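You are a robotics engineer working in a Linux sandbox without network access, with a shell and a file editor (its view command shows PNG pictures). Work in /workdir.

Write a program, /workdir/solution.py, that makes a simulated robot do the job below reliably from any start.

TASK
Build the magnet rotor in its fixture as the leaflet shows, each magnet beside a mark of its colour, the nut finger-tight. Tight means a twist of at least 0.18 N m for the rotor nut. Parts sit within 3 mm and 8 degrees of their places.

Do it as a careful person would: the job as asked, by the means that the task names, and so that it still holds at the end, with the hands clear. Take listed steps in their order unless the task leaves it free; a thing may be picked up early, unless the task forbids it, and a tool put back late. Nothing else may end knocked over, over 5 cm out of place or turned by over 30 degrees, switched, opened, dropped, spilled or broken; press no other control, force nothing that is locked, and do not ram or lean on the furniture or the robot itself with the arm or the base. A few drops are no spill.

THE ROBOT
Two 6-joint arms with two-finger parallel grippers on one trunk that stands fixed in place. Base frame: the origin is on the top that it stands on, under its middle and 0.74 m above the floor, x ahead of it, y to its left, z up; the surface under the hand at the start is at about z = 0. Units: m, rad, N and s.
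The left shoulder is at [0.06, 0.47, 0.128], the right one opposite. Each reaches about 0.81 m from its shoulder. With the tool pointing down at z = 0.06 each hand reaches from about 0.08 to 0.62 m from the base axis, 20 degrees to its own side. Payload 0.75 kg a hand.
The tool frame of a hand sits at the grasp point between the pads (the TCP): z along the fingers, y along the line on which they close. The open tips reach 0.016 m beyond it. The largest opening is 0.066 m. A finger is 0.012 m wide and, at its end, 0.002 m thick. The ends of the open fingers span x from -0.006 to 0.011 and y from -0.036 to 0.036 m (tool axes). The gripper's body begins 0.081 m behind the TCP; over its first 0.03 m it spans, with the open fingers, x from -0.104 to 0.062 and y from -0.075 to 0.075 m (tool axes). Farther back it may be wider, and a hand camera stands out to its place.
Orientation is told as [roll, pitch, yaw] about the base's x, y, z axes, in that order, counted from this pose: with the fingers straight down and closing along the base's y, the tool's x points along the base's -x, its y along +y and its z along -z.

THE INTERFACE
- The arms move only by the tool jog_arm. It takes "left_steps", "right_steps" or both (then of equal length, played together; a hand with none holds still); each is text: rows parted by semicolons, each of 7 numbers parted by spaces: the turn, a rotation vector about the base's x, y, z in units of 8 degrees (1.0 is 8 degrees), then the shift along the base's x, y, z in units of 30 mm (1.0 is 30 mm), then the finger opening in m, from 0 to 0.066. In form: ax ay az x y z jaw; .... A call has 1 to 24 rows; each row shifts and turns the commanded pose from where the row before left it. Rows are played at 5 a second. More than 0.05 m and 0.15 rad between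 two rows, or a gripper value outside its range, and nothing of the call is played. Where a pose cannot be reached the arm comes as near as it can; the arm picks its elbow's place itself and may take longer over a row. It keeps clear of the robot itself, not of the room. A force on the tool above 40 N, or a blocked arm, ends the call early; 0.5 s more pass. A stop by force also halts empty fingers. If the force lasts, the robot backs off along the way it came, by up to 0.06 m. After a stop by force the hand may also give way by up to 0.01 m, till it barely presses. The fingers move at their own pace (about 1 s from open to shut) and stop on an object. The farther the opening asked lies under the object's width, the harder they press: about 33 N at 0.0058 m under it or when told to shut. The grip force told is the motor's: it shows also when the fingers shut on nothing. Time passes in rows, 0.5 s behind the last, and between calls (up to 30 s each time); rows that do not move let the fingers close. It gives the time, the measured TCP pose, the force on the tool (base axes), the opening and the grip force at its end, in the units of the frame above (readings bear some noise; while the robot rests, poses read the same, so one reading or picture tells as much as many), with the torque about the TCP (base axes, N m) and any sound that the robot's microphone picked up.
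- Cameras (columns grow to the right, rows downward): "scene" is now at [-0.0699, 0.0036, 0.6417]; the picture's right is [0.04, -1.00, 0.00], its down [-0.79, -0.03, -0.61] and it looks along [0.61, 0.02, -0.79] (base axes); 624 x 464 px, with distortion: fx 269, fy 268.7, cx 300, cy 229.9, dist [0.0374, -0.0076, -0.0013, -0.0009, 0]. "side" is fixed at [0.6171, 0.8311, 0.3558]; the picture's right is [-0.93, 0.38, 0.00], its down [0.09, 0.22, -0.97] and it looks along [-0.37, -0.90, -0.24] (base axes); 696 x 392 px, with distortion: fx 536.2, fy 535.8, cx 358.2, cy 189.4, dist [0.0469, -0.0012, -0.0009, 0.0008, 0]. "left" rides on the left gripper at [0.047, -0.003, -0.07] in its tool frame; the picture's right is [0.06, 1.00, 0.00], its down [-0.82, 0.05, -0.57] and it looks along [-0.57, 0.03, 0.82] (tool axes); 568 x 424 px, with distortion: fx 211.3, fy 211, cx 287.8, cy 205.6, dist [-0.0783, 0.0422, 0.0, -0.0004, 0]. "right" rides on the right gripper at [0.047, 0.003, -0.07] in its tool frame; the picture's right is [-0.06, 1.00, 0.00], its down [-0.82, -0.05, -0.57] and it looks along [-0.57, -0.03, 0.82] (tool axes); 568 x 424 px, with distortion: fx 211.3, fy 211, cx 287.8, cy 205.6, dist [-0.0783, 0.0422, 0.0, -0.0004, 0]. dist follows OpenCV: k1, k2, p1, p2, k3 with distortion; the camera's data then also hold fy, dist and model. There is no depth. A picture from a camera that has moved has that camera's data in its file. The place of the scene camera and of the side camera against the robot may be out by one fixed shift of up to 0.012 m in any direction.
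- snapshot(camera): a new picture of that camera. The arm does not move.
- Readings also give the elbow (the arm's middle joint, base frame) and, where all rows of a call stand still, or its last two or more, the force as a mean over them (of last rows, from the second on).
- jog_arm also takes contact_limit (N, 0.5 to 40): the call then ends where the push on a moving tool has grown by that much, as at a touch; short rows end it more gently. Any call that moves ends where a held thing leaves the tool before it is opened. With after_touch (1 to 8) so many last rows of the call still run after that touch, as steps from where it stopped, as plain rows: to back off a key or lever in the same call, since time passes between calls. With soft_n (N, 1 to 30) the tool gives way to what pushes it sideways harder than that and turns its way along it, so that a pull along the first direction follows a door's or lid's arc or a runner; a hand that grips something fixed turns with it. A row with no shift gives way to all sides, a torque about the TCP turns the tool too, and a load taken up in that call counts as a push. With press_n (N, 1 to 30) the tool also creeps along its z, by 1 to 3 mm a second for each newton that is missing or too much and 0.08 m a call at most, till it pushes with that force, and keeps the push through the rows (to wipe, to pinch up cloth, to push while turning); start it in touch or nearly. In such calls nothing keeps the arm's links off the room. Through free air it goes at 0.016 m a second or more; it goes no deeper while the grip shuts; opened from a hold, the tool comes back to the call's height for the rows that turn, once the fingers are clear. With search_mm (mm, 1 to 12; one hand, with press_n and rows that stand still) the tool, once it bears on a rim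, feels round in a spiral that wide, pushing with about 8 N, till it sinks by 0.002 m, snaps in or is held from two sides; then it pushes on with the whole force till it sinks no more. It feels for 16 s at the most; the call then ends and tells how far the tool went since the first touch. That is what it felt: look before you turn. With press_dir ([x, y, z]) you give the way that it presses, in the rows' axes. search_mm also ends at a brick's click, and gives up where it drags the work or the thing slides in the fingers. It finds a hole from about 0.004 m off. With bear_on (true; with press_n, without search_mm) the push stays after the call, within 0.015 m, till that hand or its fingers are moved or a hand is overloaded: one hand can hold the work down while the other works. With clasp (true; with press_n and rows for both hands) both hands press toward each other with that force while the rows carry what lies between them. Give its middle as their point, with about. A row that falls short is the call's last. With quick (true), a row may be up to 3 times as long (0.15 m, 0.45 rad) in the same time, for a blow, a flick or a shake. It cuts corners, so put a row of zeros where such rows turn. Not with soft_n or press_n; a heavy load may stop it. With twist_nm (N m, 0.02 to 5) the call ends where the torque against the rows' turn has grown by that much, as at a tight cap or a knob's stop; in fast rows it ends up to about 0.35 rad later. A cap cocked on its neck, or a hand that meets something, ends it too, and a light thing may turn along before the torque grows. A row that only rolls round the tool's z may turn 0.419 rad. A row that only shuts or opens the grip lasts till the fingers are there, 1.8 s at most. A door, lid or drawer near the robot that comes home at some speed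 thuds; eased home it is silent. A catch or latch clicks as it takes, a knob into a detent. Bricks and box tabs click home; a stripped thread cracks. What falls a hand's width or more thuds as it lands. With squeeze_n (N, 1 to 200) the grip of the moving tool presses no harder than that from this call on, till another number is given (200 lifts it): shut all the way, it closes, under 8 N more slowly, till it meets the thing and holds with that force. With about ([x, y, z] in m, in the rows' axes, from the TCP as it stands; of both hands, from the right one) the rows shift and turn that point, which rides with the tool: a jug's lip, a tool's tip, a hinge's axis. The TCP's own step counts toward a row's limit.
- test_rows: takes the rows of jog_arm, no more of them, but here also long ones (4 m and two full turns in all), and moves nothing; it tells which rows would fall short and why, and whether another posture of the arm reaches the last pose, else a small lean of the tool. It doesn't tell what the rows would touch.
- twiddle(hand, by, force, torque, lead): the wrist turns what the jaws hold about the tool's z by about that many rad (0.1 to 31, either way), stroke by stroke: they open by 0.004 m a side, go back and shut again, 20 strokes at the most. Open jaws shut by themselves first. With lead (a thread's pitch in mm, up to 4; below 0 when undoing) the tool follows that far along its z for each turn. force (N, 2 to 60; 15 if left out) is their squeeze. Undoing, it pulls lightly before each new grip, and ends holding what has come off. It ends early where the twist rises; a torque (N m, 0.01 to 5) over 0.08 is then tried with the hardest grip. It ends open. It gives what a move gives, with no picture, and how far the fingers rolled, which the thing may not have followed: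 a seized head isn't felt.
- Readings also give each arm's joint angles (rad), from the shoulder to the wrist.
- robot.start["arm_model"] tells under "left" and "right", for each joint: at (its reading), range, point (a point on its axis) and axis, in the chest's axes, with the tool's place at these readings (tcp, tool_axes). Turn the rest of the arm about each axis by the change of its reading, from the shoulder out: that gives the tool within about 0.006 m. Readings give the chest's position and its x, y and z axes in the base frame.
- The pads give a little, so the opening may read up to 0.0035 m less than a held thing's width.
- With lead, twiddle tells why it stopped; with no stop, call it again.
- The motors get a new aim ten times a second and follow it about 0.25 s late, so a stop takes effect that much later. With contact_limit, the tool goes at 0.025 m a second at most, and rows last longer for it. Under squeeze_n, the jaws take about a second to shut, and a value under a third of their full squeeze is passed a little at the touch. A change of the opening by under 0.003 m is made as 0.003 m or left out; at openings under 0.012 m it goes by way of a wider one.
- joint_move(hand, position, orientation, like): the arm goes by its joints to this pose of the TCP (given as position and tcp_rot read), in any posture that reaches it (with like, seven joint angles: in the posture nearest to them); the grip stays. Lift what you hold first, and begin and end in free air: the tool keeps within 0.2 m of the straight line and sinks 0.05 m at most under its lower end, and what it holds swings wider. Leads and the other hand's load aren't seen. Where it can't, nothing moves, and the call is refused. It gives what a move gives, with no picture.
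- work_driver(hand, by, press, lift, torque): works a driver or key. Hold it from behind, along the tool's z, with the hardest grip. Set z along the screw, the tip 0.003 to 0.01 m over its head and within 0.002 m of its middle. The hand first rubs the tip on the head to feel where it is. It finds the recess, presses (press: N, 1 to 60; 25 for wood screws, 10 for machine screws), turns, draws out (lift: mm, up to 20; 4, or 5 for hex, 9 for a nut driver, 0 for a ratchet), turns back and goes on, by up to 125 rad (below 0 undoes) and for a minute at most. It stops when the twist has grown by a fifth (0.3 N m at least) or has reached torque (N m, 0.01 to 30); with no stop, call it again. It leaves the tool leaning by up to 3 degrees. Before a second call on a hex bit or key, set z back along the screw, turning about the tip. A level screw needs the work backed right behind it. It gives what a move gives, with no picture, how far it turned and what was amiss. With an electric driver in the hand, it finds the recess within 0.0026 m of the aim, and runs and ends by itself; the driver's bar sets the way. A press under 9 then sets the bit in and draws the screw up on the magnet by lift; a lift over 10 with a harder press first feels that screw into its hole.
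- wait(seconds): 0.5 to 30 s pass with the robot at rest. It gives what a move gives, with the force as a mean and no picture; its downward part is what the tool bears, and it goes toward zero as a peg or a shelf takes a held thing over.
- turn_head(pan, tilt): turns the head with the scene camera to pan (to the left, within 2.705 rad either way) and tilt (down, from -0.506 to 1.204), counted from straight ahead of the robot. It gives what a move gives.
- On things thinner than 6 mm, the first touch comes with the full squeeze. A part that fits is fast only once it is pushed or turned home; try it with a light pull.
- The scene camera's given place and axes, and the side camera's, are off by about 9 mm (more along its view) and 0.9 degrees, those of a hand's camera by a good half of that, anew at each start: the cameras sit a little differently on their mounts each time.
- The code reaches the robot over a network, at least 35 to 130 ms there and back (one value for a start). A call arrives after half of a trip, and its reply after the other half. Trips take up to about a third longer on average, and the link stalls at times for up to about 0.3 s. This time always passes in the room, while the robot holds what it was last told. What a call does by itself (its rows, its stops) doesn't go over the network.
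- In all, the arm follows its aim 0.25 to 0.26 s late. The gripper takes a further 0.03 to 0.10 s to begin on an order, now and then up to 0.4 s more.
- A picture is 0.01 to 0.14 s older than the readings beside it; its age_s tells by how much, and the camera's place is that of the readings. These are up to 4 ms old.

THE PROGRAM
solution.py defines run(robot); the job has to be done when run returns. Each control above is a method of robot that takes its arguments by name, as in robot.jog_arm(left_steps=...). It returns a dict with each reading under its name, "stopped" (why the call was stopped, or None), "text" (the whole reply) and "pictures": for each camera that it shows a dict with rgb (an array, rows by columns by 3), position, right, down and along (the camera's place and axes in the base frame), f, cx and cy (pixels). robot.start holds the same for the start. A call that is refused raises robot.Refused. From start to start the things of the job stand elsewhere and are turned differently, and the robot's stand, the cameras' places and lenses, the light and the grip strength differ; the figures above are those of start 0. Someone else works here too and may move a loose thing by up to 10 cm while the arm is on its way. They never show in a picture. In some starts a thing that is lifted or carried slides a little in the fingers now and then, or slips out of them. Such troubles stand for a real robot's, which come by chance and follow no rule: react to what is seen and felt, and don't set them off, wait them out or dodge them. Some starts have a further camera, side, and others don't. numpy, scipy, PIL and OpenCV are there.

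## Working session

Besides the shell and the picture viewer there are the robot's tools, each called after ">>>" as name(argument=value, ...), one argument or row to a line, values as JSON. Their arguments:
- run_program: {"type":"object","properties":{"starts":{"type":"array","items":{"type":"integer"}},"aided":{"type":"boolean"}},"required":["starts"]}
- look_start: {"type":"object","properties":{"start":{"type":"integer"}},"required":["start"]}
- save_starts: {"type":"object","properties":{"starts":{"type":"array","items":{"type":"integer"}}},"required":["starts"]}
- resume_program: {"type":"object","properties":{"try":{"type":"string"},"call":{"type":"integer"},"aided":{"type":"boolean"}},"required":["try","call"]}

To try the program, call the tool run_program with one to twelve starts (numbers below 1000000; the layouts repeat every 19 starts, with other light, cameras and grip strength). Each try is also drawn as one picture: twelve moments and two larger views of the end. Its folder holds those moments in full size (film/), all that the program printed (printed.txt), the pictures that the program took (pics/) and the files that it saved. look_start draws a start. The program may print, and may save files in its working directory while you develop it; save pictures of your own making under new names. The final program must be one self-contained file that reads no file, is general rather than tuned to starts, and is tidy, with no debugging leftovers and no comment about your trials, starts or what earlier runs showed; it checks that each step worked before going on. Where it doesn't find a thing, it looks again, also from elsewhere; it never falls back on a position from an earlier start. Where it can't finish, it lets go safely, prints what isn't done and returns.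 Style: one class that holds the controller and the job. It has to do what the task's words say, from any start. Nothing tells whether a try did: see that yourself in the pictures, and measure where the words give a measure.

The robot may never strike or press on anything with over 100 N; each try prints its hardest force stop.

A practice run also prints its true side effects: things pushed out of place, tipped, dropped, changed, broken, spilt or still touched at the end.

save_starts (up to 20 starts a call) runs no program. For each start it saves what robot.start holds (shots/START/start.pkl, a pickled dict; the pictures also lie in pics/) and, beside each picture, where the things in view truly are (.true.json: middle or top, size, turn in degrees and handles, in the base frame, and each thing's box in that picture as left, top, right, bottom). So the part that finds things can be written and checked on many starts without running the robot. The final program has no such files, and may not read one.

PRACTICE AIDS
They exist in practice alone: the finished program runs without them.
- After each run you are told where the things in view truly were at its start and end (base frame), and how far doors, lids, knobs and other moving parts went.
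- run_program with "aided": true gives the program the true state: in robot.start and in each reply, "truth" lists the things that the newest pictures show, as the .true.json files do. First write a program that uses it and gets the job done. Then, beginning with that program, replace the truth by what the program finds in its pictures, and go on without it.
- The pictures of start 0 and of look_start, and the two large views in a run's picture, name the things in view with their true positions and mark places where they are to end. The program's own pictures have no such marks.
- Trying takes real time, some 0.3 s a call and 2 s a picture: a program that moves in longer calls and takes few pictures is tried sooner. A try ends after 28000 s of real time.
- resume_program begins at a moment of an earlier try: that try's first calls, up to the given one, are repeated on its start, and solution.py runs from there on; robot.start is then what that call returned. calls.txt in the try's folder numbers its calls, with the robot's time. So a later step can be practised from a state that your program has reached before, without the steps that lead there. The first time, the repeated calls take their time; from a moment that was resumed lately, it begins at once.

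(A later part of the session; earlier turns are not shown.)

```bash
cd /workdir; cat src/d_arm.py
```

```text
# ---------------------------------------------------------------- arm kinematics

REAL_JOINTS = [0, 1, 3, 4, 5, 6]
LEAST_ELBOW = 0.42
FRICTION = np.array([0.002, 0.012, 0.006, 0.003, 0.004, 0.002])
PLAY = np.array([0.2, 0.3, 0.3, 1.5, 1.5, 1.0]) * DEG
OPEN, HOVER = 0.066, 0.165


def to_chain(model, chest):
    axes = np.array(model["axis"])[REAL_JOINTS]
    return SimpleNamespace(axes=axes / norm(axes)[:, None], points=np.array(model["point"])[REAL_JOINTS] + chest,
                           zero=np.array(model["at"])[REAL_JOINTS], limits=np.array(model["range"])[REAL_JOINTS],
                           tool=pose(np.add(model["tcp"], chest),
                                     Rotation.from_matrix(np.transpose(model["tool_axes"])).as_matrix()))


def forward(chain, joints):
    """The tool's pose, and how it shifts and turns with each joint."""
    frame, axes, points = np.eye(4), [], []
    for axis, point, angle in zip(chain.axes, chain.points, joints - chain.zero):
        axes.append(frame[:3, :3] @ axis)
        points.append(apply(frame, point))
        frame = frame @ pose(point) @ turn(angle * axis) @ pose(-point)
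    frame = frame @ chain.tool
    return frame, np.c_[np.cross(axes, frame[:3, 3] - points), axes].T


def solve(chain, goal, seed=None):
    """Joint angles for a pose of the tool, or None where there are none."""
    if seed is None:
        waist = -heading(goal[:3, 3] - chain.points[1])
        seed = [waist, 0.4, 1.3, 0.0, 1.2, wrap(heading(goal[:3, 1]) - np.pi / 2 + waist)]
    joints = np.array(seed, float)
    for _ in range(30):
        frame, slopes = forward(chain, joints)
        miss = gap(frame, goal)
        if np.abs(miss).max() < 2e-6:
            return joints
        step = np.linalg.solve(slopes.T @ slopes + 1e-7 * np.eye(6), slopes.T @ miss)
        joints += step * min(1.0, 0.4 / np.abs(step).max())
    return None


def within_reach(chain, joints):
    return (joints is not None and joints[2] > LEAST_ELBOW
            and (joints > chain.limits[:, 0] + 0.1).all() and (joints < chain.limits[:, 1] - 0.1).all())


class Trouble(Exception):
    """A step did not work out."""


# ---------------------------------------------------------------- controller and job

class RotorBuilder:
    """Drives the two arms by sight and builds the rotor with them."""

    def __init__(self, robot):
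        self.robot = robot
        self.arms = [self.new_arm(side) for side in ("right", "left")]
        self.note(robot.start)
        for arm in self.arms:
            arm.aim = arm.joints.copy()
            arm.lens = inverse(arm.read) @ to_view(robot.start["pictures"][arm.side]).pose
        self.places, self.wrong, self.mounted, self.slots, self.leaflet = {}, [], [], [], None

    def new_arm(self, side):
        """A joint rests where its aim, less its sag and the lead that friction takes up, puts it.

        errors: offsets of the six joints, the camera's mounting error, and the fixture's x, y and yaw."""
        start = self.robot.start
        doubt = np.r_[np.array([1, 1.5, 1.5, 2, 2, 2]) * DEG, [0.0004] * 3, [0.5 * DEG] * 3, 0.02, 0.02, 2 * DEG]
        return SimpleNamespace(side=side, chain=to_chain(start["arm_model"][side], start["chest position"]),
                               jaw=OPEN, load=None, knows_fixture=False, sag=np.zeros(6), lead=np.zeros(6), mount=np.eye(4),
                               errors=np.zeros(15), doubt=np.diag(doubt ** 2))

    # ------------------------------------------------------------ moving

    def note(self, reply):
        self.stopped = reply["stopped"]
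        for arm in self.arms:
            axes = Rotation.from_euler("xyz", reply[arm.side + "_tcp_rot"]).as_matrix() @ DOWN
            arm.joints = np.array(reply[arm.side + "_joint angles"])[REAL_JOINTS]
            arm.width, arm.force = reply[arm.side + "_width"], np.array(reply[arm.side + "_wrist_force"])
            self.note_pose(arm, pose(reply[arm.side + "_position"], axes))
        return reply

    def note_pose(self, arm, read):
        joints = solve(arm.chain, read, arm.joints)
        arm.read, arm.joints = read, arm.joints if joints is None else joints

    def tool(self, arm):
        """Where the tool truly is, as far as its camera has shown."""
        return forward(arm.chain, arm.joints + arm.errors[:6])[0]

    def play(self, arm, aims, **options):
        """Takes the commanded pose through a list of joint aims."""
        rows, last = [], forward(arm.chain, arm.aim)[0]
        for aim in aims:
            following = forward(arm.chain, aim)[0]
            step, last = gap(last, following), following
            count = int(max(norm(step[:3]) / 0.046, norm(step[3:]) / 0.145)) + 1
            units = np.r_[step[3:] / (8 * DEG), step[:3] / 0.03] / count
            rows += [" ".join(f"{value:.4f}" for value in (*units, arm.jaw))] * count
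        arm.aim = aims[-1]
        for first in range(0, len(rows), 24):
            self.note(self.robot.jog_arm(**{arm.side + "_steps": ";".join(rows[first:first + 24])}, **options))
            if self.stopped:
                self.lose_track(arm)
                raise Trouble(f"the {arm.side} arm was stopped: {self.stopped}")

    def lose_track(self, arm):
        """After a stop or a call that moves by itself, the aim is taken to be at rest."""
        arm.aim, arm.lead = arm.joints + arm.sag, np.zeros(6)

    def track(self, arm, joints, goal, pace):
        """True joint angles along a straight line to a goal."""
        last, origin, track = solve(arm.chain, goal), forward(arm.chain, joints)[0][:3, 3], [joints]
        if last is None:
            raise Trouble(f"the {arm.side} arm cannot reach {np.round(goal[:3, 3], 3)}")
        count = int(max(norm(goal[:3, 3] - origin) / pace, np.abs(last - joints).max() / 0.13)) + 1
        for share in np.arange(1, count + 1) / count:
            seed = joints + share * (last - joints)
            frame = pose(origin + share * (goal[:3, 3] - origin), forward(arm.chain, seed)[0][:3, :3])
            solved = solve(arm.chain, frame, seed)
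            track.append(seed if solved is None else solved)
        return np.array(track)

    def glide(self, arm, goal, pace=0.03, free=True):
        """Moves along a straight line, leading each joint by its friction. Free moves teach the sag."""
        track, aims = self.track(arm, arm.joints + arm.errors[:6], goal, pace) - arm.errors[:6], []
        for step, joints in zip(np.diff(track, axis=0), track[1:]):
            arm.lead = arm.lead + (np.sign(step) * FRICTION - arm.lead) * np.minimum(np.abs(step) / 0.003, 1)
            aims.append(joints + arm.sag + arm.lead)
        self.play(arm, aims + aims[-1:] * (1 + (pace > 0.01)))
        travel = norm((track[-1] - track[0])[:3])
        arm.doubt[:6, :6] += np.eye(6) * (0.006 * norm(track[-1] - track[0])) ** 2
        if free:
            arm.sag = np.clip(arm.sag + (0.9 if travel > 0.1 else 0.6) * (track[-1] - arm.joints), -0.1, 0.1)

    def settle(self, arm, goal, held, within=0.002, pace=0.01):
        """Brings a thing at some pose in the hand to rest near a goal."""
        for _ in range(4):
            miss = gap(self.tool(arm) @ held, goal)
            if norm(miss[:3] * [1, 1, 0.6]) < within and norm(miss[3:]) < 8 * within:
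                return
            self.glide(arm, goal @ inverse(held), pace)

    def nudge(self, arm, held, *moves):
        """Takes the aim through small shifts and turns of a thing at some pose in the hand."""
        aim = forward(arm.chain, arm.aim)[0]
        pivot = pose((aim @ held)[:3, 3])
        aims = [solve(arm.chain, pivot @ twist(move) @ inverse(pivot) @ aim, arm.aim) for move in moves]
        if any(joints is None for joints in aims):
            raise Trouble(f"the {arm.side} arm is at the end of its reach")
        self.play(arm, aims + aims[-1:])

    def sink(self, arm, seat, held, end=0.0, step=0.0018, gain=0.5, force=5.0, rolls=()):
        """Comes down over a seat in short steps, correcting the way after each, to the height end or until
        it presses with some force. There it tries rolls to and fro. Returns how far the thing is from the seat."""
        miss, owed, rolls = gap(self.tool(arm) @ held, seat), 0.0, list(rolls)
        free = max(arm.force[2], 2.0)
        while -miss[2] > end + 0.0005:
            down = min(step if owed < step else 0.0018, 0.0008 - miss[2] - end)
            if owed < 0.002 or (owed < 0.014 and arm.force[2] < free + force):
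                self.nudge(arm, held, np.r_[gain * miss[:2], -down, 0, 0, gain * miss[5] * (abs(miss[5]) > 0.008)])
            elif rolls and -miss[2] > end + 0.0045:
                down, roll = 0.0, rolls.pop(0)
                self.nudge(arm, held, *([0, 0, 0, 0, 0, roll * np.sin(phase)] for phase in np.arange(1, 17) * np.pi / 8))
            else:
                break
            before, miss = miss, gap(self.tool(arm) @ held, seat)
            sunk = miss[2] - before[2]
            owed = max(owed + down - sunk, 0.0) * (0.6 if sunk > 0.0008 else 1.0)
        return -miss[:3]

    def grip(self, arm, opening, **options):
        arm.jaw = opening
        self.play(arm, [arm.aim] * 3, **options)

    # ------------------------------------------------------------ seeing

    def snap(self, arm):
        view = to_view(self.robot.snapshot(camera=arm.side)["pictures"][arm.side])
        self.note_pose(arm, view.pose @ inverse(arm.lens))
        return view

    def calibrate_camera(self, arm):
        """Finds how the hand's camera sits on its mount from where the open fingers show."""
        view = self.snap(arm)
        sight = arm.read[:3, 3] - view.pose[:3, 3]

        def model(eye):
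            return finger_edges(arm.width)

        guesses = [slide(view, model, pose(share * sight) @ arm.read, 32) for share in (-0.12, -0.06, 0, 0.06, 0.12)]
        seen, quality = max((fit(view, model, guess, [0.01] * 3 + [0.008] * 3, (5, 3, 2, 1.5)) for guess in guesses),
                            key=lambda result: result[1])
        arm.mount = inverse(seen) @ arm.read
        return quality > 0.7

    def camera_pose(self, arm):
        return self.tool(arm) @ twist(arm.errors[6:12]) @ arm.mount @ arm.lens

    def look(self, arm):
        """A picture from the hand, with the camera's true place and the fingers marked as covering."""
        view = self.snap(arm)
        view.pose = self.camera_pose(arm)
        return hide(view, *(apply(self.tool(arm), finger) for finger in finger_solids(arm.width)))

    def learn_errors(self, arm, view, seen, level=0.0, doubts=(0.0005, 0.2 * DEG), landmark=False):
        """Corrects the arm's errors by a thing that is known to stand upright at a given level.

        The fixture is a landmark as well. Returns the thing's pose after the correction."""
        tool, slopes = forward(arm.chain, arm.joints + arm.errors[:6])
        slopes = np.c_[slopes, np.kron(np.eye(2), tool[:3, :3]), -np.eye(6)[:, [0, 1, 5]]]
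        slopes[:3, :12] += np.cross(slopes[3:, :12].T, seen[:3, 3] - tool[:3, 3]).T
        rows = list(range(6)) if landmark else [2, 3, 4]
        expected = self.fixture_pose(arm) if landmark else upright(pose(seen[:3, 3] * [1, 1, 0], seen[:3, :3]))
        miss, slopes = gap(seen, pose(level * Z) @ expected)[rows], slopes[rows]
        noise = np.diag(np.repeat(doubts, 3)[rows] ** 2)
        self.surprise = miss @ np.linalg.solve(slopes @ arm.doubt @ slopes.T + noise, miss)
        if self.surprise > 4 * len(rows):
            arm.doubt[:6, :6] += np.diag(PLAY ** 2)
        gain = arm.doubt @ slopes.T @ np.linalg.inv(slopes @ arm.doubt @ slopes.T + noise)
        arm.errors += gain @ miss
        arm.doubt -= gain @ slopes @ arm.doubt
        before, view.pose = view.pose, self.camera_pose(arm)
        return view.pose @ inverse(before) @ seen

    def fixture_pose(self, arm):
        return pose([*arm.errors[12:14], 0.0]) @ turn(arm.errors[14] * Z)
```

```bash
cd /workdir; cat src/a_geom.py src/b_vision.py
```

```text
"""Builds the magnet rotor: shaft, core, red magnets, blue magnets, balance ring, nut."""
from functools import partial
from itertools import combinations, product
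from types import SimpleNamespace

import cv2
import numpy as np
from scipy.spatial.transform import Rotation

MM, DEG = 1e-3, np.pi / 180
X, Y, Z = np.eye(3)
DOWN = np.diag([-1.0, 1.0, -1.0])


# ---------------------------------------------------------------- poses (4 x 4 matrices)

def pose(position=(0, 0, 0), axes=None):
    result = np.eye(4)
    result[:3, 3] = position
    if axes is not None:
        result[:3, :3] = axes
    return result


def turn(vector):
    return pose(axes=cv2.Rodrigues(np.asarray(vector, float))[0])


def twist(six):
    return pose(six[:3]) @ turn(six[3:])


def inverse(frame):
    return pose(-frame[:3, :3].T @ frame[:3, 3], frame[:3, :3].T)


def apply(frame, points):
    return np.asarray(points, float) @ frame[:3, :3].T + frame[:3, 3]


def gap(start, end):
    """Shift and rotation vector, in the outer axes, that take one pose to another."""
    return np.r_[end[:3, 3] - start[:3, 3], Rotation.from_matrix(end[:3, :3] @ start[:3, :3].T).as_rotvec()]


def norm(vector):
    return np.linalg.norm(vector, axis=-1)


def wrap(angle, period=2 * np.pi):
    return (angle + period / 2) % period - period / 2


def heading(vector):
    return np.arctan2(vector[1], vector[0])


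def bearing(angle):
    return np.array([np.cos(angle), np.sin(angle), 0.0])


def swing(start, end):
    """The least rotation that takes one direction to another."""
    axis = np.cross(start, end)
    return turn(axis / (norm(axis) + 1e-12) * np.arctan2(norm(axis), np.dot(start, end)))


def upright(frame):
    return pose(frame[:3, 3], swing(frame[:3, 2], Z)[:3, :3] @ frame[:3, :3])


def at_height(frame, height):
    return pose((height - frame[2, 3]) * Z) @ frame


def tool_pose(position, yaw, lean=0.0):
    """Fingers down with the camera behind; a lean tips the fingers forward, along the yaw."""
    return pose(position) @ turn(yaw * Z) @ turn(-lean * Y) @ pose(axes=DOWN)


# ---------------------------------------------------------------- pictures and edge fitting

GAMMA = 2.2


def to_view(picture):
    axes = Rotation.from_matrix(np.c_[picture["right"], picture["down"], picture["along"]]).as_matrix()
    image = np.asarray(picture["rgb"], np.float32)
    return SimpleNamespace(image=image, light=image ** GAMMA, pose=pose(picture["position"], axes),
                           focus=np.array([picture["f"], picture.get("fy", picture["f"])]),
                           middle=np.array([picture["cx"], picture["cy"]]),
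                           lens=np.array(picture.get("dist", np.zeros(5)), float), hidden=None)


def project(view, points):
    local = apply(inverse(view.pose), points)
    x, y = (np.clip(local[..., i] / np.maximum(local[..., 2], 1e-3), -2.2, 2.2) for i in (0, 1))
    r = x * x + y * y
    k1, k2, p1, p2, k3 = view.lens
    scale = 1 + r * (k1 + r * (k2 + r * k3))
    bent = [x * scale + 2 * p1 * x * y + p2 * (r + 2 * x * x), y * scale + p1 * (r + 2 * y * y) + 2 * p2 * x * y]
    return np.stack(bent, -1) * view.focus + view.middle


def sample(image, pixels):
    grid = pixels.astype(np.float32).reshape(-1, pixels.shape[-2], 2)
    values = cv2.remap(image, grid[..., 0], grid[..., 1], cv2.INTER_LINEAR, borderMode=cv2.BORDER_REPLICATE)
    return values.reshape(pixels.shape[:-1] + image.shape[2:])


def in_sight(view, pixels):
    size = np.array(view.image.shape[1::-1])
    inside = ((pixels > 2) & (pixels < size - 3)).all(-1)
    if view.hidden is not None:
        column, row = np.moveaxis(np.clip(pixels, 0, size - 1).astype(int), -1, 0)
        inside &= view.hidden[row, column] == 0
    return inside


def hide(view, *solids):
    """The same view with the convex hulls of some point sets marked as covered."""
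    hidden = np.zeros(view.image.shape[:2], np.uint8) if view.hidden is None else view.hidden.copy()
    for points in solids:
        hull = cv2.convexHull(np.round(project(view, points)).astype(np.int32))
        cv2.fillConvexPoly(hidden, hull, 1)
        cv2.polylines(hidden, [hull], True, 1, 4)
    return SimpleNamespace(**{**vars(view), "hidden": hidden})


def outline_pixels(view, frame, edges):
    """Where edge points fall in the picture, with the outward normal and the tangent there."""
    pixels = project(view, apply(frame, edges[:, :3]))
    along = project(view, apply(frame, edges[:, :3] + 1e-4 * edges[:, 3:6])) - pixels
    along /= norm(along)[:, None] + 1e-12
    return pixels, np.c_[-along[:, 1], along[:, 0]], along


def trace(view, frame, edges, reach):
    """The picture's edge next to each model point, within reach pixels, of the colour step it asks for."""
    pixels, out, along = outline_pixels(view, frame, edges)
    steps = np.arange(-reach - 2, reach + 2.1, 0.5)
    strip = (pixels[:, None, None] + steps[:, None, None] * out[:, None, None]
             + np.array([-1.5, -0.5, 0.5, 1.5])[:, None] * along[:, None, None])
    profile = sample(view.light, strip).mean(2)
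    level = (profile.mean((1, 2), keepdims=True) + 20 ** GAMMA) ** (1 - 1 / GAMMA)
    change = (profile[:, 5:-1] - profile[:, 1:-5]) / (GAMMA * level)
    slope = np.where(edges[:, 6:].any(1)[:, None], (change * edges[:, None, 6:]).sum(-1), 0.4 * norm(change))
    steps, middle = steps[4:-4], slope[:, 1:-1]
    peaks = (middle >= slope[:, 2:]) & (middle > slope[:, :-2]) & (middle > 3)
    merit = peaks * np.sqrt(np.abs(middle)) * np.exp(-0.5 * (steps / reach) ** 2)
    best, rows = merit.argmax(1), np.arange(len(edges))
    before, at, after = (slope[rows, best + i] for i in range(3))
    offset = steps[best] + 0.25 * (before - after) / np.minimum(before - 2 * at + after, -1e-6) * (merit.max(1) > 0)
    visible = in_sight(view, pixels)
    return pixels + offset[:, None] * out, out, visible & (merit.max(1) > 0), visible


def fit(view, model, guess, doubt, reaches=(4, 3, 2, 1.5)):
    """Pose of a model from its edges. doubt: how far the guess may be out along and about its own axes.

    Returns the pose and the share of the visible edge points that agree with it."""
    six, doubt = np.zeros(6), np.asarray(doubt, float)
    for reach in reaches:
        edges = model(apply(inverse(guess @ twist(six)), view.pose[:3, 3]))
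        found, out, good, visible = trace(view, guess @ twist(six), edges, reach)
        if good.sum() < 8:
            return guess, 0.0

        def misses(values):
            return ((project(view, apply(guess @ twist(values), edges[good, :3])) - found[good]) * out[good]).sum(1)

        slopes = np.array([(misses(six + 1e-5 * unit) - misses(six)) / 1e-5 for unit in np.eye(6)]).T
        for _ in range(5):
            miss = misses(six)
            weight = 1 / (1 + (miss / (reach / 4)) ** 2) / max(0.8, reach / 2) ** 2
            six -= np.linalg.solve(slopes.T @ (slopes * weight[:, None]) + np.diag(doubt ** -2),
                                   slopes.T @ (weight * miss) + six / doubt ** 2)
    agree = np.sum(np.abs(misses(six)) < 0.8)
    return guess @ twist(six), agree / max(visible.sum(), 0.3 * len(edges))


def support(view, frame, model):
    """How much of a model's colour steps the picture shows at this very pose."""
    edges = model(apply(inverse(frame), view.pose[:3, 3]))
    if not len(edges):
        return 0.0
    pixels, out, _ = outline_pixels(view, frame, edges)
    left, right = sample(view.image, np.stack([pixels - 1.2 * out, pixels + 1.2 * out]))
    return np.clip(((right - left) * edges[:, 6:]).sum(1), -8, 12) @ in_sight(view, pixels)


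def best_turn(sightings, model, period=2 * np.pi):
    """The turn about a thing's own axis that its pictures support best, and the lead over any other."""
    angles = np.arange(0, period, 2 * DEG)
    scores = np.array([sum(support(view, frame @ turn(angle * Z), model) for view, frame in sightings)
                       for angle in angles])
    scores = (2 * scores + np.roll(scores, 1) + np.roll(scores, -1)) / 4
    best = angles[scores.argmax()]
    return best, scores.max() - scores[np.abs(wrap(angles - best, period)) > 20 * DEG].max()


def slide(view, model, guess, span):
    """Shifts a guess across the line of sight, by up to span pixels, to where its edges fit best."""
    edges = model(apply(inverse(guess), view.pose[:3, 3]))
    pixels, out, _ = outline_pixels(view, guess, edges)
    smooth = cv2.GaussianBlur(view.image, (0, 0), 1.3)
    slopes = np.stack([cv2.Sobel(smooth, -1, *order) / 8 for order in ((1, 0), (0, 1))], -1)
    if view.hidden is not None:
        slopes[view.hidden > 0] = 0
    slopes = np.pad(slopes, ((2 * span, 2 * span), (2 * span, 2 * span), (0, 0), (0, 0)))
    votes = np.zeros((2 * span + 1, 2 * span + 1))
    for (column, row), normal, colour in zip(np.round(pixels).astype(int) + span, out, edges[:, 6:]):
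        patch = slopes[max(row, 0):row + 2 * span + 1, max(column, 0):column + 2 * span + 1]
        if min(row, column) >= 0 and patch.shape[:2] == votes.shape:
            across = patch @ normal
            step = across @ colour if colour.any() else 0.3 * norm(across)
            votes += np.clip(step, -2, 5) - np.minimum(0.15 * norm(patch @ [normal[1], -normal[0]]), 2.5)
    row, column = np.unravel_index(votes.argmax(), votes.shape)
    centre = apply(guess, edges[:, :3].mean(0))
    sight = centre - view.pose[:3, 3]
    across = np.linalg.svd(sight[None])[2][1:]
    per_metre = (project(view, centre + 1e-4 * across) - project(view, centre)) / 1e-4
    return pose(np.linalg.solve(per_metre.T, [column - span, row - span]) @ across) @ guess


# Edge models are rows of point, tangent and the colour step from the tangent's left to its right.
ANY = (0.0, 0.0, 0.0)
TO_TABLE = (-1.0, 1.0, 0.0)
TO_BRIGHT = (0.2, 0.2, 0.2)
TO_DARK = (-0.2, -0.2, -0.2)
FROM_BRASS = (-0.9, 0.5, 0.3)
FROM_YELLOW = (-0.25, -0.25, 0.5)
FROM_COLOUR = {"red": (-0.5, 0.25, 0.25), "blue": (0.4, 0.1, -0.5)}


def line(start, end, count, step, trim=0.12):
    start, end = np.array(start, float), np.array(end, float)
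    share = np.linspace(trim, 1 - trim, count)[:, None]
    return np.c_[start + share * (end - start), np.tile(np.r_[(end - start) / norm(end - start), step], (count, 1))]


def arc(radius, height, count, step, first=0.0, last=2 * np.pi):
    angle = first + (last - first) * (np.arange(count) + 0.5) / count
    cos, sin = np.cos(angle), np.sin(angle)
    return np.c_[radius * cos, radius * sin, np.full(count, height), -sin, cos, 0 * cos, np.tile(step, (count, 1))]


def oblong(x0, x1, half, height, counts, step, trim=0.15):
    corners = [(x0, -half, height), (x1, -half, height), (x1, half, height), (x0, half, height)]
    return np.vstack([line(corners[i], corners[(i + 1) % 4], counts[i % 2], step, trim) for i in range(4)])


def flanks(eye, radius, low, high, count, step):
    """The two lines along which an upright cylinder is seen to end."""
    spread = np.arccos(min(radius / max(norm(eye[:2]), 1e-6), 1.0))
    right, left = (radius * bearing(heading(eye) + side * spread) for side in (1, -1))
    return np.vstack([line(right + low * Z, right + high * Z, count, step),
                      line(left + high * Z, left + low * Z, count, step)])


def moved(frame, edges):
    return np.c_[apply(frame, edges[:, :3]), edges[:, 3:6] @ frame[:3, :3].T, edges[:, 6:]]
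```

```bash
cd /workdir; cat src/c_models.py src/c_search.py
```

```text
# ---------------------------------------------------------------- the things of the job
# Each has its origin in the middle of its foot. Keys and keyways point along -x.

PLATE_TOP, BOSS_TOP, COLLAR_TOP, SHAFT_TOP = 0.010, 0.038, 0.047, 0.120
CORE_HEIGHT, RING_HEIGHT, NUT_HEIGHT = 0.040, 0.009, 0.011
MAGNET = np.array([0.018, 0.005, 0.040])
SLOT_RADIUS, TRAY_TOP, POCKET, STAND_TOP, TIPS = 0.021, 0.006, 0.016, 0.045, 0.0157


def plate_edges(eye, half_x, half_y, rim):
    sides = []
    for k, (out, along) in enumerate([(half_x, half_y), (half_y, half_x)] * 2):
        height = 0.001 if eye @ bearing(k * np.pi / 2) > out else rim
        side = line((out, -along, height), (out, along, height), 18, TO_TABLE, 0.08)
        sides.append(moved(turn(k * np.pi / 2 * Z), side))
    return np.vstack(sides)


def base_edges(eye):
    return np.vstack([plate_edges(eye, 0.05, 0.06, 0.0086),
                      oblong(-0.0429, -0.033, 0.0279, PLATE_TOP, (3, 16), FROM_YELLOW)])


def fixture_edges(eye):
    top = BOSS_TOP - 0.0003
    flat = line((0.022, -0.0125, top), (0.022, 0.0125, top), 8, TO_DARK)
    return np.vstack([base_edges(eye), arc(0.00713, top, 16, TO_BRIGHT, -2.4, 2.4),
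                      oblong(-0.0217, -0.0118, 0.0017, top, (4, 1), FROM_YELLOW, 0.25)]
                     + [moved(turn(k * np.pi / 3 * Z), flat) for k in range(6)])


def rim_edges(eye, radius, height):
    """The upper rim of a brass disc, but for the stretch where its side shows."""
    skip = np.arccos(min(radius / max(norm(eye[:2]), 1e-6), 1.0))
    return arc(radius, height, 44, FROM_BRASS, heading(eye) + skip, heading(eye) + 2 * np.pi - skip)


def pilot_edges(eye):
    near = heading(eye)
    return np.vstack([arc(0.00454, SHAFT_TOP, 14, ANY), arc(0.00605, 0.1185, 8, ANY, near - 1.2, near + 1.2),
                      flanks(eye, 0.00605, 0.110, 0.118, 4, ANY)])


def shaft_edges(eye):
    near, rim = heading(eye), rim_edges(eye, 0.028, COLLAR_TOP)
    return np.vstack([rim[rim[:, :3] @ bearing(near) > -0.026], pilot_edges(eye),
                      arc(0.0278, COLLAR_TOP, 8, ANY, near - 0.7, near + 0.7),
                      flanks(eye, 0.00705, 0.096, 0.107, 5, ANY)])


def key_turn(sightings):
    """The turn of the shaft at which pictures show the dark end of its key, and whether they do show it.

    If not, the turn is that of the side which they face least."""
    angles = np.arange(0, 360, 2) * DEG
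    heights = np.array([[79.5, 81, 82.5], [71.5, 73, 74.5], [86.5, 87.5, 88.5]]) * MM
    points = -0.008 * np.c_[np.cos(angles), np.sin(angles), 0 * angles] + heights[..., None, None] * Z
    darkness, facing, nearness = np.zeros((3, len(angles)))
    for view, shaft in sightings:
        aside = wrap(angles - heading(-apply(inverse(shaft), view.pose[:3, 3])))
        end, below, above = np.log(sample(view.image, project(view, apply(shaft, points)))[..., 0] + 10).mean(1)
        weight = np.maximum(1 - np.abs(aside) / (55 * DEG), 0)
        darkness += weight * (0.4 * below + 0.6 * above - end)
        facing += weight
        nearness += np.cos(aside)
    darkness = darkness / (facing + 0.15)
    darkness = sum(np.roll(darkness, step) * (9 - abs(step)) for step in range(-8, 9)) / 81
    best = darkness.argmax()
    shown = darkness[best] > 0.13 and facing[best] > 0.35
    return angles[best if shown else nearness.argmin()], shown


def slot_colour(slot):
    return "red" if slot % 2 else "blue"


def core_rims(eye):
    return np.vstack([arc(0.029, CORE_HEIGHT, 48, ANY), arc(0.0083, CORE_HEIGHT, 16, TO_BRIGHT),
                      arc(0.0186, CORE_HEIGHT, 24, TO_DARK), arc(0.0243, CORE_HEIGHT, 24, TO_BRIGHT)])


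def core_edges(eye, filled=()):
    parts = [arc(0.029, CORE_HEIGHT, 48, ANY), arc(0.00815, CORE_HEIGHT, 16, TO_BRIGHT, -2.4, 2.4)]
    for slot in range(6):
        mark = oblong(0.0126, 0.0169, 0.0046, CORE_HEIGHT, (2, 3), FROM_COLOUR[slot_colour(slot)], 0.25)
        mouth = oblong(0.0182, 0.0238, 0.0093, CORE_HEIGHT, (3, 7), TO_BRIGHT)
        parts.append(moved(turn(slot * np.pi / 3 * Z), mark if slot in filled else np.vstack([mark, mouth])))
    return np.vstack(parts)


def keyway_edges(eye):
    return np.vstack([line((-0.0082, y, CORE_HEIGHT), (-0.0109, y, CORE_HEIGHT), 4, TO_BRIGHT if y > 0 else TO_DARK)
                      for y in (0.0027, -0.0027)]
                     + [line((-0.0109, 0.0027, CORE_HEIGHT), (-0.0109, -0.0027, CORE_HEIGHT), 6, TO_BRIGHT),
                        arc(0.00815, CORE_HEIGHT, 6, TO_DARK, np.pi - 0.25, np.pi + 0.25)])


def ring_edges(eye):
    near = heading(eye)
    return np.vstack([rim_edges(eye, 0.028, RING_HEIGHT), arc(0.0278, RING_HEIGHT, 8, ANY, near - 0.7, near + 0.7),
                      arc(0.0084, RING_HEIGHT, 16, ANY)])


def nut_edges(eye):
    return np.vstack([arc(0.0114, NUT_HEIGHT, 30, ANY), arc(0.0072, NUT_HEIGHT, 20, TO_BRIGHT)])


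def magnet_edges(eye, colour, covered=0.0):
    """The outline of a magnet with rounded edges, above the height to which a pocket covers it."""
    rounding, middle = 0.0007, MAGNET * Z / 2
    inner, sides = MAGNET / 2 - rounding, [np.zeros((0, 9))]
    for along, size in zip(np.eye(3), MAGNET):
        for signs in ((1, 1), (1, -1), (-1, 1), (-1, -1)):
            quadrant = signs[0] * np.roll(along, 1) + signs[1] * np.roll(along, 2)
            for way in (along, -along):
                normal = np.cross(way, eye - middle - quadrant * inner)
                if (normal * quadrant >= 0).all():
                    spot = middle + quadrant * inner + rounding * normal / norm(normal)
                    sides.append(line(spot - way * inner, spot + way * inner, 5 + int(size / 0.004),
                                      FROM_COLOUR[colour], 0.08))
    edges = np.vstack(sides)
    return edges[edges[:, 2] >= covered]


def tray_edges(eye):
    return plate_edges(eye, 0.0475, 0.066, 0.005)


def finger_edges(opening):
    """Outline of the finger ends, in the tool's frame, as the hand's camera sees it."""
    sides = []
    for side in (1, -1):
        corners = MM * np.array([[12.8, 10.4, -5], [8.75, 1.5, 15.6], [8.75, -0.2, 15.6],
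                                 [-1.3, -0.2, 15.7], [-14.4, 3.5, -20]])
        corners = (corners + opening / 2 * Y) * [1, side, 1]
        for first, count in ((0, 14), (2, 8), (3, 14)):
            sides.append(line(*corners[first:first + 2][::side], count, TO_BRIGHT))
    return np.vstack(sides)


def finger_solids(opening):
    """Corner points of the two fingers, in the tool's frame."""
    layers = [(-1.3, 8.8, 0, 2, 15.7), (-8, 12.5, 1.7, 10.4, -5), (-22, 18, 5, 22, -50)]
    corners = MM * np.array([(x, y, z) for *xs, inner, outer, z in layers for x in xs for y in (inner, outer)])
    return [(corners + opening / 2 * Y) * [1, side, 1] for side in (1, -1)]


def drum(radius, low, high):
    return np.vstack([arc(radius, height, 16, ANY)[:, :3] for height in (low, high)])


def slab(x0, x1, half, height):
    xs, ys = np.linspace(x0, x1, 2 + int((x1 - x0) / 0.015)), np.linspace(-half, half, 2 + int(half / 0.0075))
    return np.array([(x, y, height) for x in xs for y in ys])


def hand_points(opening):
    """Points on the outside of a hand, in the tool's frame."""
    fingers = [(15.7, -2, 9, 2), (5, -7, 11, 6), (-5, -12, 13, 11), (-28, -17, 17, 17), (-50, -22, 22, 22)]
    body = [(-62, -30, 30, 80), (-62, 30, 68, 28), (-78, -110, -30, 34), (-111, -110, 68, 45), (-170, -55, 55, 50)]
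    return np.vstack([slab(x0 * MM, x1 * MM, opening / 2 + out * MM, z * MM) for z, x0, x1, out in fingers]
                     + [slab(x0 * MM, x1 * MM, half * MM, z * MM) for z, x0, x1, half in body])


def part(edges, solids, grips, turns, **sizes):
    """grips: the hand's yaws on it. turns: its yaws that fit the rotor. tips: where the finger ends hold it.
    seat: height of its foot in the rotor. mouth and stop: how far over the seat it starts to fit and is let go.
    aim: how closely it must meet the mouth. doubts: how well a picture tells its height and tilt."""
    return SimpleNamespace(edges=edges, solids=solids, height=max(solid[:, 2].max() for solid in solids),
                           radius=max(norm(solid[:, :2]).max() for solid in solids),
                           grips=np.array(grips) * DEG, turns=np.array(turns) * DEG, **sizes)


COLOURS = ("red", "blue")
ALL_ROUND = range(-160, 181, 20)
PARTS = {
    "shaft": part(shaft_edges, [drum(0.028, 0.041, 0.048), drum(0.011, 0, SHAFT_TOP)],
                  ALL_ROUND, [0], width=0.016, tips=0.070,
                  seat=0.010, mouth=0.028, stop=-0.002, aim=0.0006, doubts=(0.003, 0.3 * DEG)),
    "core": part(core_edges, [drum(0.029, 0, CORE_HEIGHT)], ALL_ROUND, [0], width=0.058, tips=0.020,
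                 seat=0.058, mouth=0.072, stop=-0.002, aim=0.0015, doubts=(0.0005, 0.2 * DEG)),
    "ring": part(ring_edges, [drum(0.028, 0, RING_HEIGHT)], ALL_ROUND, ALL_ROUND, width=0.056, tips=0.002,
                 seat=0.098, mouth=0.032, stop=-0.002, aim=0.0015, doubts=(0.003, 1.5 * DEG)),
    "nut": part(nut_edges, [drum(0.014, 0, NUT_HEIGHT)], ALL_ROUND, ALL_ROUND, width=0.024, tips=0.003,
                seat=0.107, mouth=0.023, stop=0.008, aim=0.001, doubts=(0.005, 4 * DEG)),
    **{colour: part(partial(magnet_edges, colour=colour),
                    [np.array(list(product((-0.5, 0.5), (-0.5, 0.5), (0, 1)))) * MAGNET], [0, 180], [0, 180],
                    width=0.005, tips=0.031, seat=0.058, mouth=0.040, stop=0.024, aim=0.0006,
                    doubts=(0.01, 4 * DEG)) for colour in COLOURS},
}
STEPS = ([("shaft", None), ("core", None)] + [(slot_colour(slot), slot) for slot in (1, 3, 5, 0, 2, 4)]
         + [("ring", None), ("nut", None)])


def in_slot(slot):
    """A magnet's pose in the core."""
    return np.eye(4) if slot is None else turn(slot * np.pi / 3 * Z) @ pose(SLOT_RADIUS * X) @ turn(np.pi / 2 * Z)


def approach_opening(item):
    return min(item.width + 0.018, OPEN)


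def grip_pose(item, yaw, lean):
    """The tool's pose on a part, with the middle of the finger ends near the part's axis."""
    return tool_pose((item.tips + 0.005 * abs(np.sin(lean))) * Z, yaw, lean) @ pose([-0.002, 0, -TIPS])


# ---------------------------------------------------------------- coarse search over the whole table

CELL = 0.002
CELLS = np.stack(np.meshgrid(np.arange(-0.2, 0.76, CELL), np.arange(-0.56, 0.56, CELL), [0.0], indexing="ij"), -1)[:, :, 0]


def plan(view, height):
    """The picture laid out on a level plane, as maps from 0 to 1 of what each cell looks like."""
    pixels = project(view, CELLS + height * Z)
    seen = in_sight(view, pixels) & (apply(inverse(view.pose), CELLS + height * Z)[..., 2] > 0.05)
    red, green, blue = np.moveaxis(np.log(sample(view.image, pixels) + 12), -1, 0)
    table = seen & (green - red > 0.12) & (green > blue - 0.05)
    if table.sum() < 500:
        table = seen | ~seen
    warm, light = red - green - np.median((red - green)[table]), green - np.median(green[table])
    yellow = (red + green) / 2 - blue - np.median(((red + green) / 2 - blue)[table])
    maps = dict(thing=(warm - 0.05) / 0.13, light=light / 2 + 0.5, yellow=(yellow - 0.05) / 0.25,
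                glare=(red - 5.35) / 0.15, red=(red - green - 0.25) / 0.25, blue=(blue - green - 0.15) / 0.2)
    return SimpleNamespace(**{name: (np.clip(cells, 0, 1) * seen).astype(np.float32) for name, cells in maps.items()})


def band(cells, inner, outer):
    """For each cell, the mean of a map between two distances from it."""
    steps = np.arange(-int(outer / CELL), int(outer / CELL) + 1) * CELL
    distance = np.hypot(steps[:, None], steps)
    kernel = ((distance >= inner) & (distance <= outer)).astype(np.float32)
    return cv2.filter2D(cells, -1, kernel / kernel.sum())


def patch(cells, half_x, half_y, x=0.0, y=0.0):
    """For each cell, the mean of a map over an oblong at some offset from it."""
    means = cv2.blur(cells, (2 * round(half_y / CELL) + 1, 2 * round(half_x / CELL) + 1))
    return np.roll(means, (-round(x / CELL), -round(y / CELL)), (0, 1))


def likeness(view, name):
    """For each cell, how much the picture looks as if the named thing stood there."""
    if name == "fixture":
        top = plan(view, PLATE_TOP)
        ends = np.minimum(*(patch(top.thing * (1 - top.light), 0.025, 0.008, 0, side * 0.048) for side in (1, -1)))
        label = patch(top.yellow * top.thing, 0.003, 0.024, -0.038) - patch(top.yellow, 0.003, 0.024, -0.026)
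        return np.minimum(2 * ends, 1) * (label + 0.3) * (1.1 - band(top.thing, 0.08, 0.09))
    if name == "tray":
        top = plan(view, 0.036)
        return np.minimum(patch(top.red, 0.01, 0.05, -0.026), patch(top.blue, 0.01, 0.05, 0.026)) * 4
    if name == "stand":
        foot, top = plan(view, 0.005), plan(view, STAND_TOP)
        hole = band(top.light, 0.011, 0.016) - band(top.light, 0, 0.005)
        return (patch(foot.thing * np.minimum(2.2 * foot.light, 1), 0.028, 0.028) - band(foot.thing, 0.05, 0.06)
                - band(foot.yellow, 0, 0.028) + 2 * np.minimum(hole, 0.3))
    if name == "nut":
        top = plan(view, NUT_HEIGHT)
        hole = band(top.light, 0.008, 0.011) - band(top.light, 0, 0.004)
        return (band(top.thing, 0.007, 0.012) - 1.5 * band(top.thing, 0.017, 0.023) - band(top.yellow, 0, 0.012)
                + 2 * np.minimum(hole, 0.3) - 0.2)
    top = plan(view, {"shaft": COLLAR_TOP, "core": CORE_HEIGHT, "ring": RING_HEIGHT}[name])
    body, brass = np.maximum(top.thing, top.blue), top.thing * np.maximum(top.yellow, top.glare)
    disc = band(body, 0.012, 0.027) - band(body, 0.032, 0.038)
    if name == "core":
        slots = band(top.light, 0.025, 0.028) + band(top.light, 0.011, 0.016) - 2 * band(top.light, 0.019, 0.023)
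        hole = band(top.light, 0.011, 0.016) - band(top.light, 0, 0.005)
        return disc - band(brass, 0.018, 0.024) + np.minimum(2 * slots, 0.2) + np.minimum(2 * hole, 0.2) - 0.2
    disc = (disc + band(brass, 0.013, 0.026) - band(brass, 0.031, 0.036)) / 2
    if name == "ring":
        return disc * (0.7 + 0.3 * np.minimum(6 * (band(top.light, 0.012, 0.018) - band(top.light, 0, 0.005)), 1))
    thread = plan(view, 0.105)
    return disc * (0.7 + 0.3 * band(thread.thing * (1 - np.maximum(thread.yellow, thread.glare)), 0, 0.005))


def leaflet_distance(view):
    """For each cell, how far it lies from the stretch of table that the standing leaflet covers."""
    top = plan(view, 0.0)
    paper = (cv2.blur(top.thing * (top.light > 0.42) * (CELLS[..., 0] > 0.2), (5, 5)) > 0.5).astype(np.uint8)
    paper = cv2.morphologyEx(paper, cv2.MORPH_OPEN, np.ones((7, 7), np.uint8))
    outlines = cv2.findContours(paper, cv2.RETR_EXTERNAL, cv2.CHAIN_APPROX_SIMPLE)[0]
    large = [outline for outline in outlines if cv2.contourArea(outline) * CELL ** 2 > 0.012]
    paper = cv2.drawContours(np.zeros_like(paper), large, -1, 1, cv2.FILLED)
    paper = cv2.morphologyEx(paper, cv2.MORPH_OPEN, cv2.getStructuringElement(cv2.MORPH_ELLIPSE, (35, 35)))
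    return np.minimum(cv2.distanceTransform(1 - paper, cv2.DIST_L2, 5) * CELL - 0.008, 1.0)


def cell_of(points):
    index = np.clip(np.round((points - CELLS[0, 0])[..., :2] / CELL), 0, np.array(CELLS.shape[:2]) - 1)
    return tuple(np.moveaxis(index.astype(int), -1, 0))


def peaks(scores, count, least):
    """The best places on a map of scores, each with its score."""
    scores, places = scores.copy(), []
    while len(places) < count and scores.max() > least:
        places.append((CELLS[np.unravel_index(scores.argmax(), scores.shape)], scores.max()))
        scores[norm(CELLS - places[-1][0]) < 0.03] = 0
    return places
```

```bash
cd /workdir; cat devhook.py d6.py dv.py build.py; ls runs | tail -8; grep -n "=====" runs/019_start13/log.txt
```

```text
import pickle,time
np.set_printoptions(suppress=True,linewidth=200)
def fmt(M): v=gap(np.eye(4),M); return f'{np.round(v[:3]*1e3,1)} {np.round(v[3:]/DEG,1)}'
LOG=open('log.txt','w')
def P(*a): print(*a,file=LOG,flush=True)
VIEWS=[]
def keep(tag,view,*frames):
    VIEWS.append((tag,{k:(v.astype(np.uint8) if k=='image' else v) for k,v in vars(view).items() if k!='light'},frames))
def dump():
    pickle.dump(VIEWS,open('views.pkl','wb'))
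import traceback
def instrument(b):
    T0=time.time(); depth=[0]
    def wrap_(name,after):
        f=getattr(b,name)
        def g(*a,**k):
            r=f(*a,**k); t=after(r,*a,**k)
            if t: P(f'{b.last.get("time_s",0):.0f} {name} {t}')
            return r
        setattr(b,name,g)
    note=b.note; b.last={}; b.calls=0
    def n2(r): b.last=r; return note(r)
    b.note=n2
    global fit
    fit0=fit
    def fit2(view,model,*a,**k):
        r=fit0(view,model,*a,**k); b.q=r[1]; b.fitted=(view,r[0]); return r
    fit=fit2
    nm=lambda m: m.__name__ if hasattr(m,'__name__') else m.func.__name__+''.join(str(v) for v in m.keywords.values())
    def s_after(r,arm,model,guess,*a,**k):
        keep(nm(model),b.view,b.fitted[1] if r is None else r,arm.joints.copy(),b.tool(arm)); return f'#{len(VIEWS)-1} {arm.side[0]} {nm(model)} q{b.q:.2f} '+('NONE '+fmt(b.fitted[1]) if r is None else fmt(inverse(guess)@r))
    wrap_('sight',s_after)
    cl=b.check_load
    def cl2(arm):
        h=arm.held; name=arm.load
        try: cl(arm)
        finally: keep('held '+name,b.fitted[0],b.tool(arm)@arm.held,b.tool(arm)); P(f'{b.last["time_s"]:.0f} held #{len(VIEWS)-1} {name} q{fit0(b.fitted[0],PARTS[name].edges,b.tool(arm)@arm.held,[1e-4]*3+[1e-3]*3,(1.5,))[1]:.2f} w{arm.width*1e3:.1f}',fmt(inverse(h)@arm.held))
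    b.check_load=cl2
    wrap_('calibrate_camera',lambda r,arm:f'{r} {fmt(arm.mount)}')
    wrap_('survey',lambda r,*a:' '.join(f'{k}{np.round(v[:2]*1e3).astype(int)}' for k,v in b.places.items()))
    wrap_('plan_pick',lambda r,name,*a,**k:f'{name} {r[0].side} direct={r[2]} lean {np.degrees(np.arccos(-r[1][2,2])):.0f}')
    wrap_('find_key',lambda r,*a:f'{np.degrees(heading(r[0][:3,0]))-90:.0f} {r[1]}')
    wrap_('travel',lambda r,arm,goal,*a,**k:(lambda m:f'miss {np.round(m*1e3,1)}' if norm(m)>.005 else None)(gap(goal,b.tool(arm))[:3]))
    lo=b.sink; gl=b.nudge
    def lo2(arm,seat,held,*a,**k):
        def at(): m=gap(seat,b.tool(arm)@held); return f'({m[0]*1e3:.1f},{m[1]*1e3:.1f},{m[2]*1e3:.1f}|{arm.force[2]:.0f})'
        L=[at()]
        def gl2(arm,held,*mv):
            gl(arm,held,*mv); L.append('~'*(len(mv)>1)+at())
        b.nudge=gl2
        try: return lo(arm,seat,held,*a,**k)
        finally: b.nudge=gl; P(f'{b.last["time_s"]:.0f} sink {arm.load}',' '.join(L),f'F{norm(arm.force):.0f} e{arm.joints[2]:.2f}')
    b.sink=lo2
    le=b.learn_errors
    def le2(arm,*a,**k):
        e=arm.errors.copy(); r=le(arm,*a,**k)
        if b.surprise>12: P(f'   surprise {b.surprise:.0f}',np.round((arm.errors-e)[:6]/DEG,1),'now',np.round(arm.errors[:6]/DEG,1))
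        return r
    b.learn_errors=le2
    fp=b.fit_part
    def fp2(*a): P('=====',*a); return fp(*a)
    b.fit_part=fp2
def run(robot):
    b=RotorBuilder(robot); instrument(b)
    try: b.build()
    except Exception: P(traceback.format_exc()[-900:]); print('FAILED',traceback.format_exc()[-200:])
    finally: dump()
# dev helpers on top of the program's sources
import glob,pickle
exec(compile(''.join(open(_f).read() for _f in sorted(glob.glob('/workdir/src/[a-z]_*.py'))),'src','exec'))
np.set_printoptions(suppress=True,linewidth=200)
def load(run): return pickle.load(open(f'/workdir/runs/{run}/log.pkl','rb'))
def fmt(M): v=gap(np.eye(4),M); return f'{np.round(v[:3]*1e3,2)} {np.round(v[3:]/DEG,2)}'
def grid(ims,cols):
    h=max(i.shape[0] for i in ims);w=max(i.shape[1] for i in ims)
    ims=[cv2.copyMakeBorder(i,0,h-i.shape[0],0,w-i.shape[1],0) for i in ims]
    while len(ims)%cols: ims.append(ims[0]*0)
    return np.vstack([np.hstack(ims[i:i+cols]) for i in range(0,len(ims),cols)])
def show(view,items,S=3,pad=8,size=None,txt=None):
    """items: list of (frame, model)"""
    im=cv2.resize(view.image[...,::-1].clip(0,255).astype(np.uint8),None,fx=S,fy=S,interpolation=cv2.INTER_CUBIC); U=[]
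    for k,(fr,model) in enumerate(items):
        E=model(apply(inverse(fr),view.pose[:3,3])); u=project(view,apply(fr,E[:,:3])); ok=in_sight(view,u); U.append(u[ok] if ok.any() else u)
        for p in u[ok]: cv2.circle(im,tuple(np.round(((p+.5)*S-.5)*16).astype(int)),14,[(255,0,255),(255,255,0),(0,255,255)][k%3],-1,cv2.LINE_AA,4)
    if pad is not None:
        U=np.vstack(U); lo=(np.clip(U.min(0)-pad,0,400)*S).astype(int); hi=(np.maximum(U.max(0)+pad,lo/S+20)*S).astype(int); im=im[lo[1]:hi[1],lo[0]:hi[0]]
    if size: im=cv2.resize(im,None,fx=size/max(im.shape[:2]),fy=size/max(im.shape[:2]),interpolation=cv2.INTER_AREA)
    im=np.ascontiguousarray(im)
    if txt: cv2.putText(im,txt,(2,13),0,.45,(255,255,255),1)
    return im
def bundle(views,model,par,free,reaches=(3,2,1.5,1.5),doubt=None):
    """views: [view,frame]; model(par,eye)"""
    n0=len(free)
    for reach in reaches:
        obs=[]
        for v,fr in views:
            eye=apply(inverse(fr),v.pose[:3,3]); obs.append((eye,*trace(v,fr,model(par,eye),reach)))
        def f(j,xp,xv):
            p=dict(par); p.update({k:par[k]+xp[i] for i,k in enumerate(free)}); eye,q,n,ok,_=obs[j]
            return ((project(views[j][0],apply(views[j][1]@twist(xv),model(p,eye)[ok,:3]))-q[ok])*n[ok]).sum(1)
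        x=np.zeros(n0+6*len(views)); Js=[]
        for j in range(len(views)):
            r=f(j,x[:n0],np.zeros(6)); Js.append((r,np.array([(f(j,u[:n0]*1e-6,u[n0:]*1e-6)-r)/1e-6 for u in np.eye(n0+6)]).T,np.r_[np.arange(n0),n0+6*j+np.arange(6)]))
        for it in range(8):
            H=np.diag(np.r_[np.full(n0,1e3),np.tile(np.array(doubt if doubt is not None else [1]*6,float)**-2,len(views))]); g=H@x; R=[]
            for r,J,ix in Js:
                r=r+J@x[ix]; w=1/(1+(r/(reach/4))**2); H[np.ix_(ix,ix)]+=J.T@(J*w[:,None]); g[ix]+=J.T@(w*r); R.append(r)
            x-=np.linalg.solve(H,g)
        for i,k in enumerate(free): par[k]+=x[i]
        for j,v in enumerate(views): v[1]=v[1]@twist(x[n0+6*j:][:6])
    print('med',np.median(np.abs(np.concatenate(R))).round(3),{k:round(float(par[k])*1e3,2) for k in par})
def rectify(view,frame,half,res):
    g=[np.arange(-h,h+res/2,res) for h in half]; A,B=np.meshgrid(-g[0],-g[1],indexing='ij')
    return np.ascontiguousarray(sample(view.image,project(view,apply(frame,np.stack([A,B,0*A],-1))))[...,::-1].clip(0,255).astype(np.uint8))
def plot(series,title='',size=(420,230)):
    w,h=size; im=np.full((h,w,3),255,np.uint8); S=[np.asarray(s,float) for s in series]
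    lo=min(s.min() for s in S); hi=max(s.max() for s in S)+1e-9
    st=10**np.floor(np.log10((hi-lo)/2)); st*=[1,2,5][int((hi-lo)/st>6)+int((hi-lo)/st>12)]
    Yp=lambda v:(h-8-(v-lo)/(hi-lo)*(h-24))
    for g in np.arange(np.ceil(lo/st)*st,hi,st): cv2.line(im,(0,int(Yp(g))),(w,int(Yp(g))),(220,220,220)); cv2.putText(im,f'{g:.3g}',(0,int(Yp(g))),0,.35,(0,0,0))
    for s,c in zip(S,[(0,0,0),(0,0,255),(255,0,0),(0,160,0)]):
        p=np.c_[30+np.arange(len(s))*(w-34)/max(len(s)-1,1),Yp(s)].astype(np.int32); cv2.polylines(im,[p],False,c)
        for q in p: cv2.circle(im,tuple(q),2,c,-1)
    cv2.putText(im,title,(40,12),0,.45,(0,0,0)); return im
def views(run):
    out=[]
    for tag,d,fr in pickle.load(open(glob.glob(f'/workdir/runs/{run}'+'*'*(run[-1]!='/'))[0]+'/views.pkl','rb')):
        v=SimpleNamespace(**d); v.image=v.image.astype(np.float32); v.light=v.image**GAMMA; out.append((tag,v,fr))
    return out
import glob,sys
# usage: build.py [devfile]  -> solution.py
s=''.join(open(f).read() for f in sorted(glob.glob('/workdir/src/[a-z]_*.py')))
if len(sys.argv)>1: s+='\n\n'+open('/workdir/devhook.py').read()+'\n'+open(sys.argv[1]).read()
open('/workdir/solution.py','w').write(s.rstrip()+'\n')
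018_start3
018_start4
018_start5
018_start6
018_start8
018_start9
019_start11
019_start13
4:===== shaft None
68:===== core None
84:===== red 1
99:===== red 3
120:===== red 5
150:===== blue 0
165:===== blue 2
221:===== blue 4
249:===== ring None
273:===== nut None
303:    def fp2(*a): P('=====',*a); return fp(*a)
```

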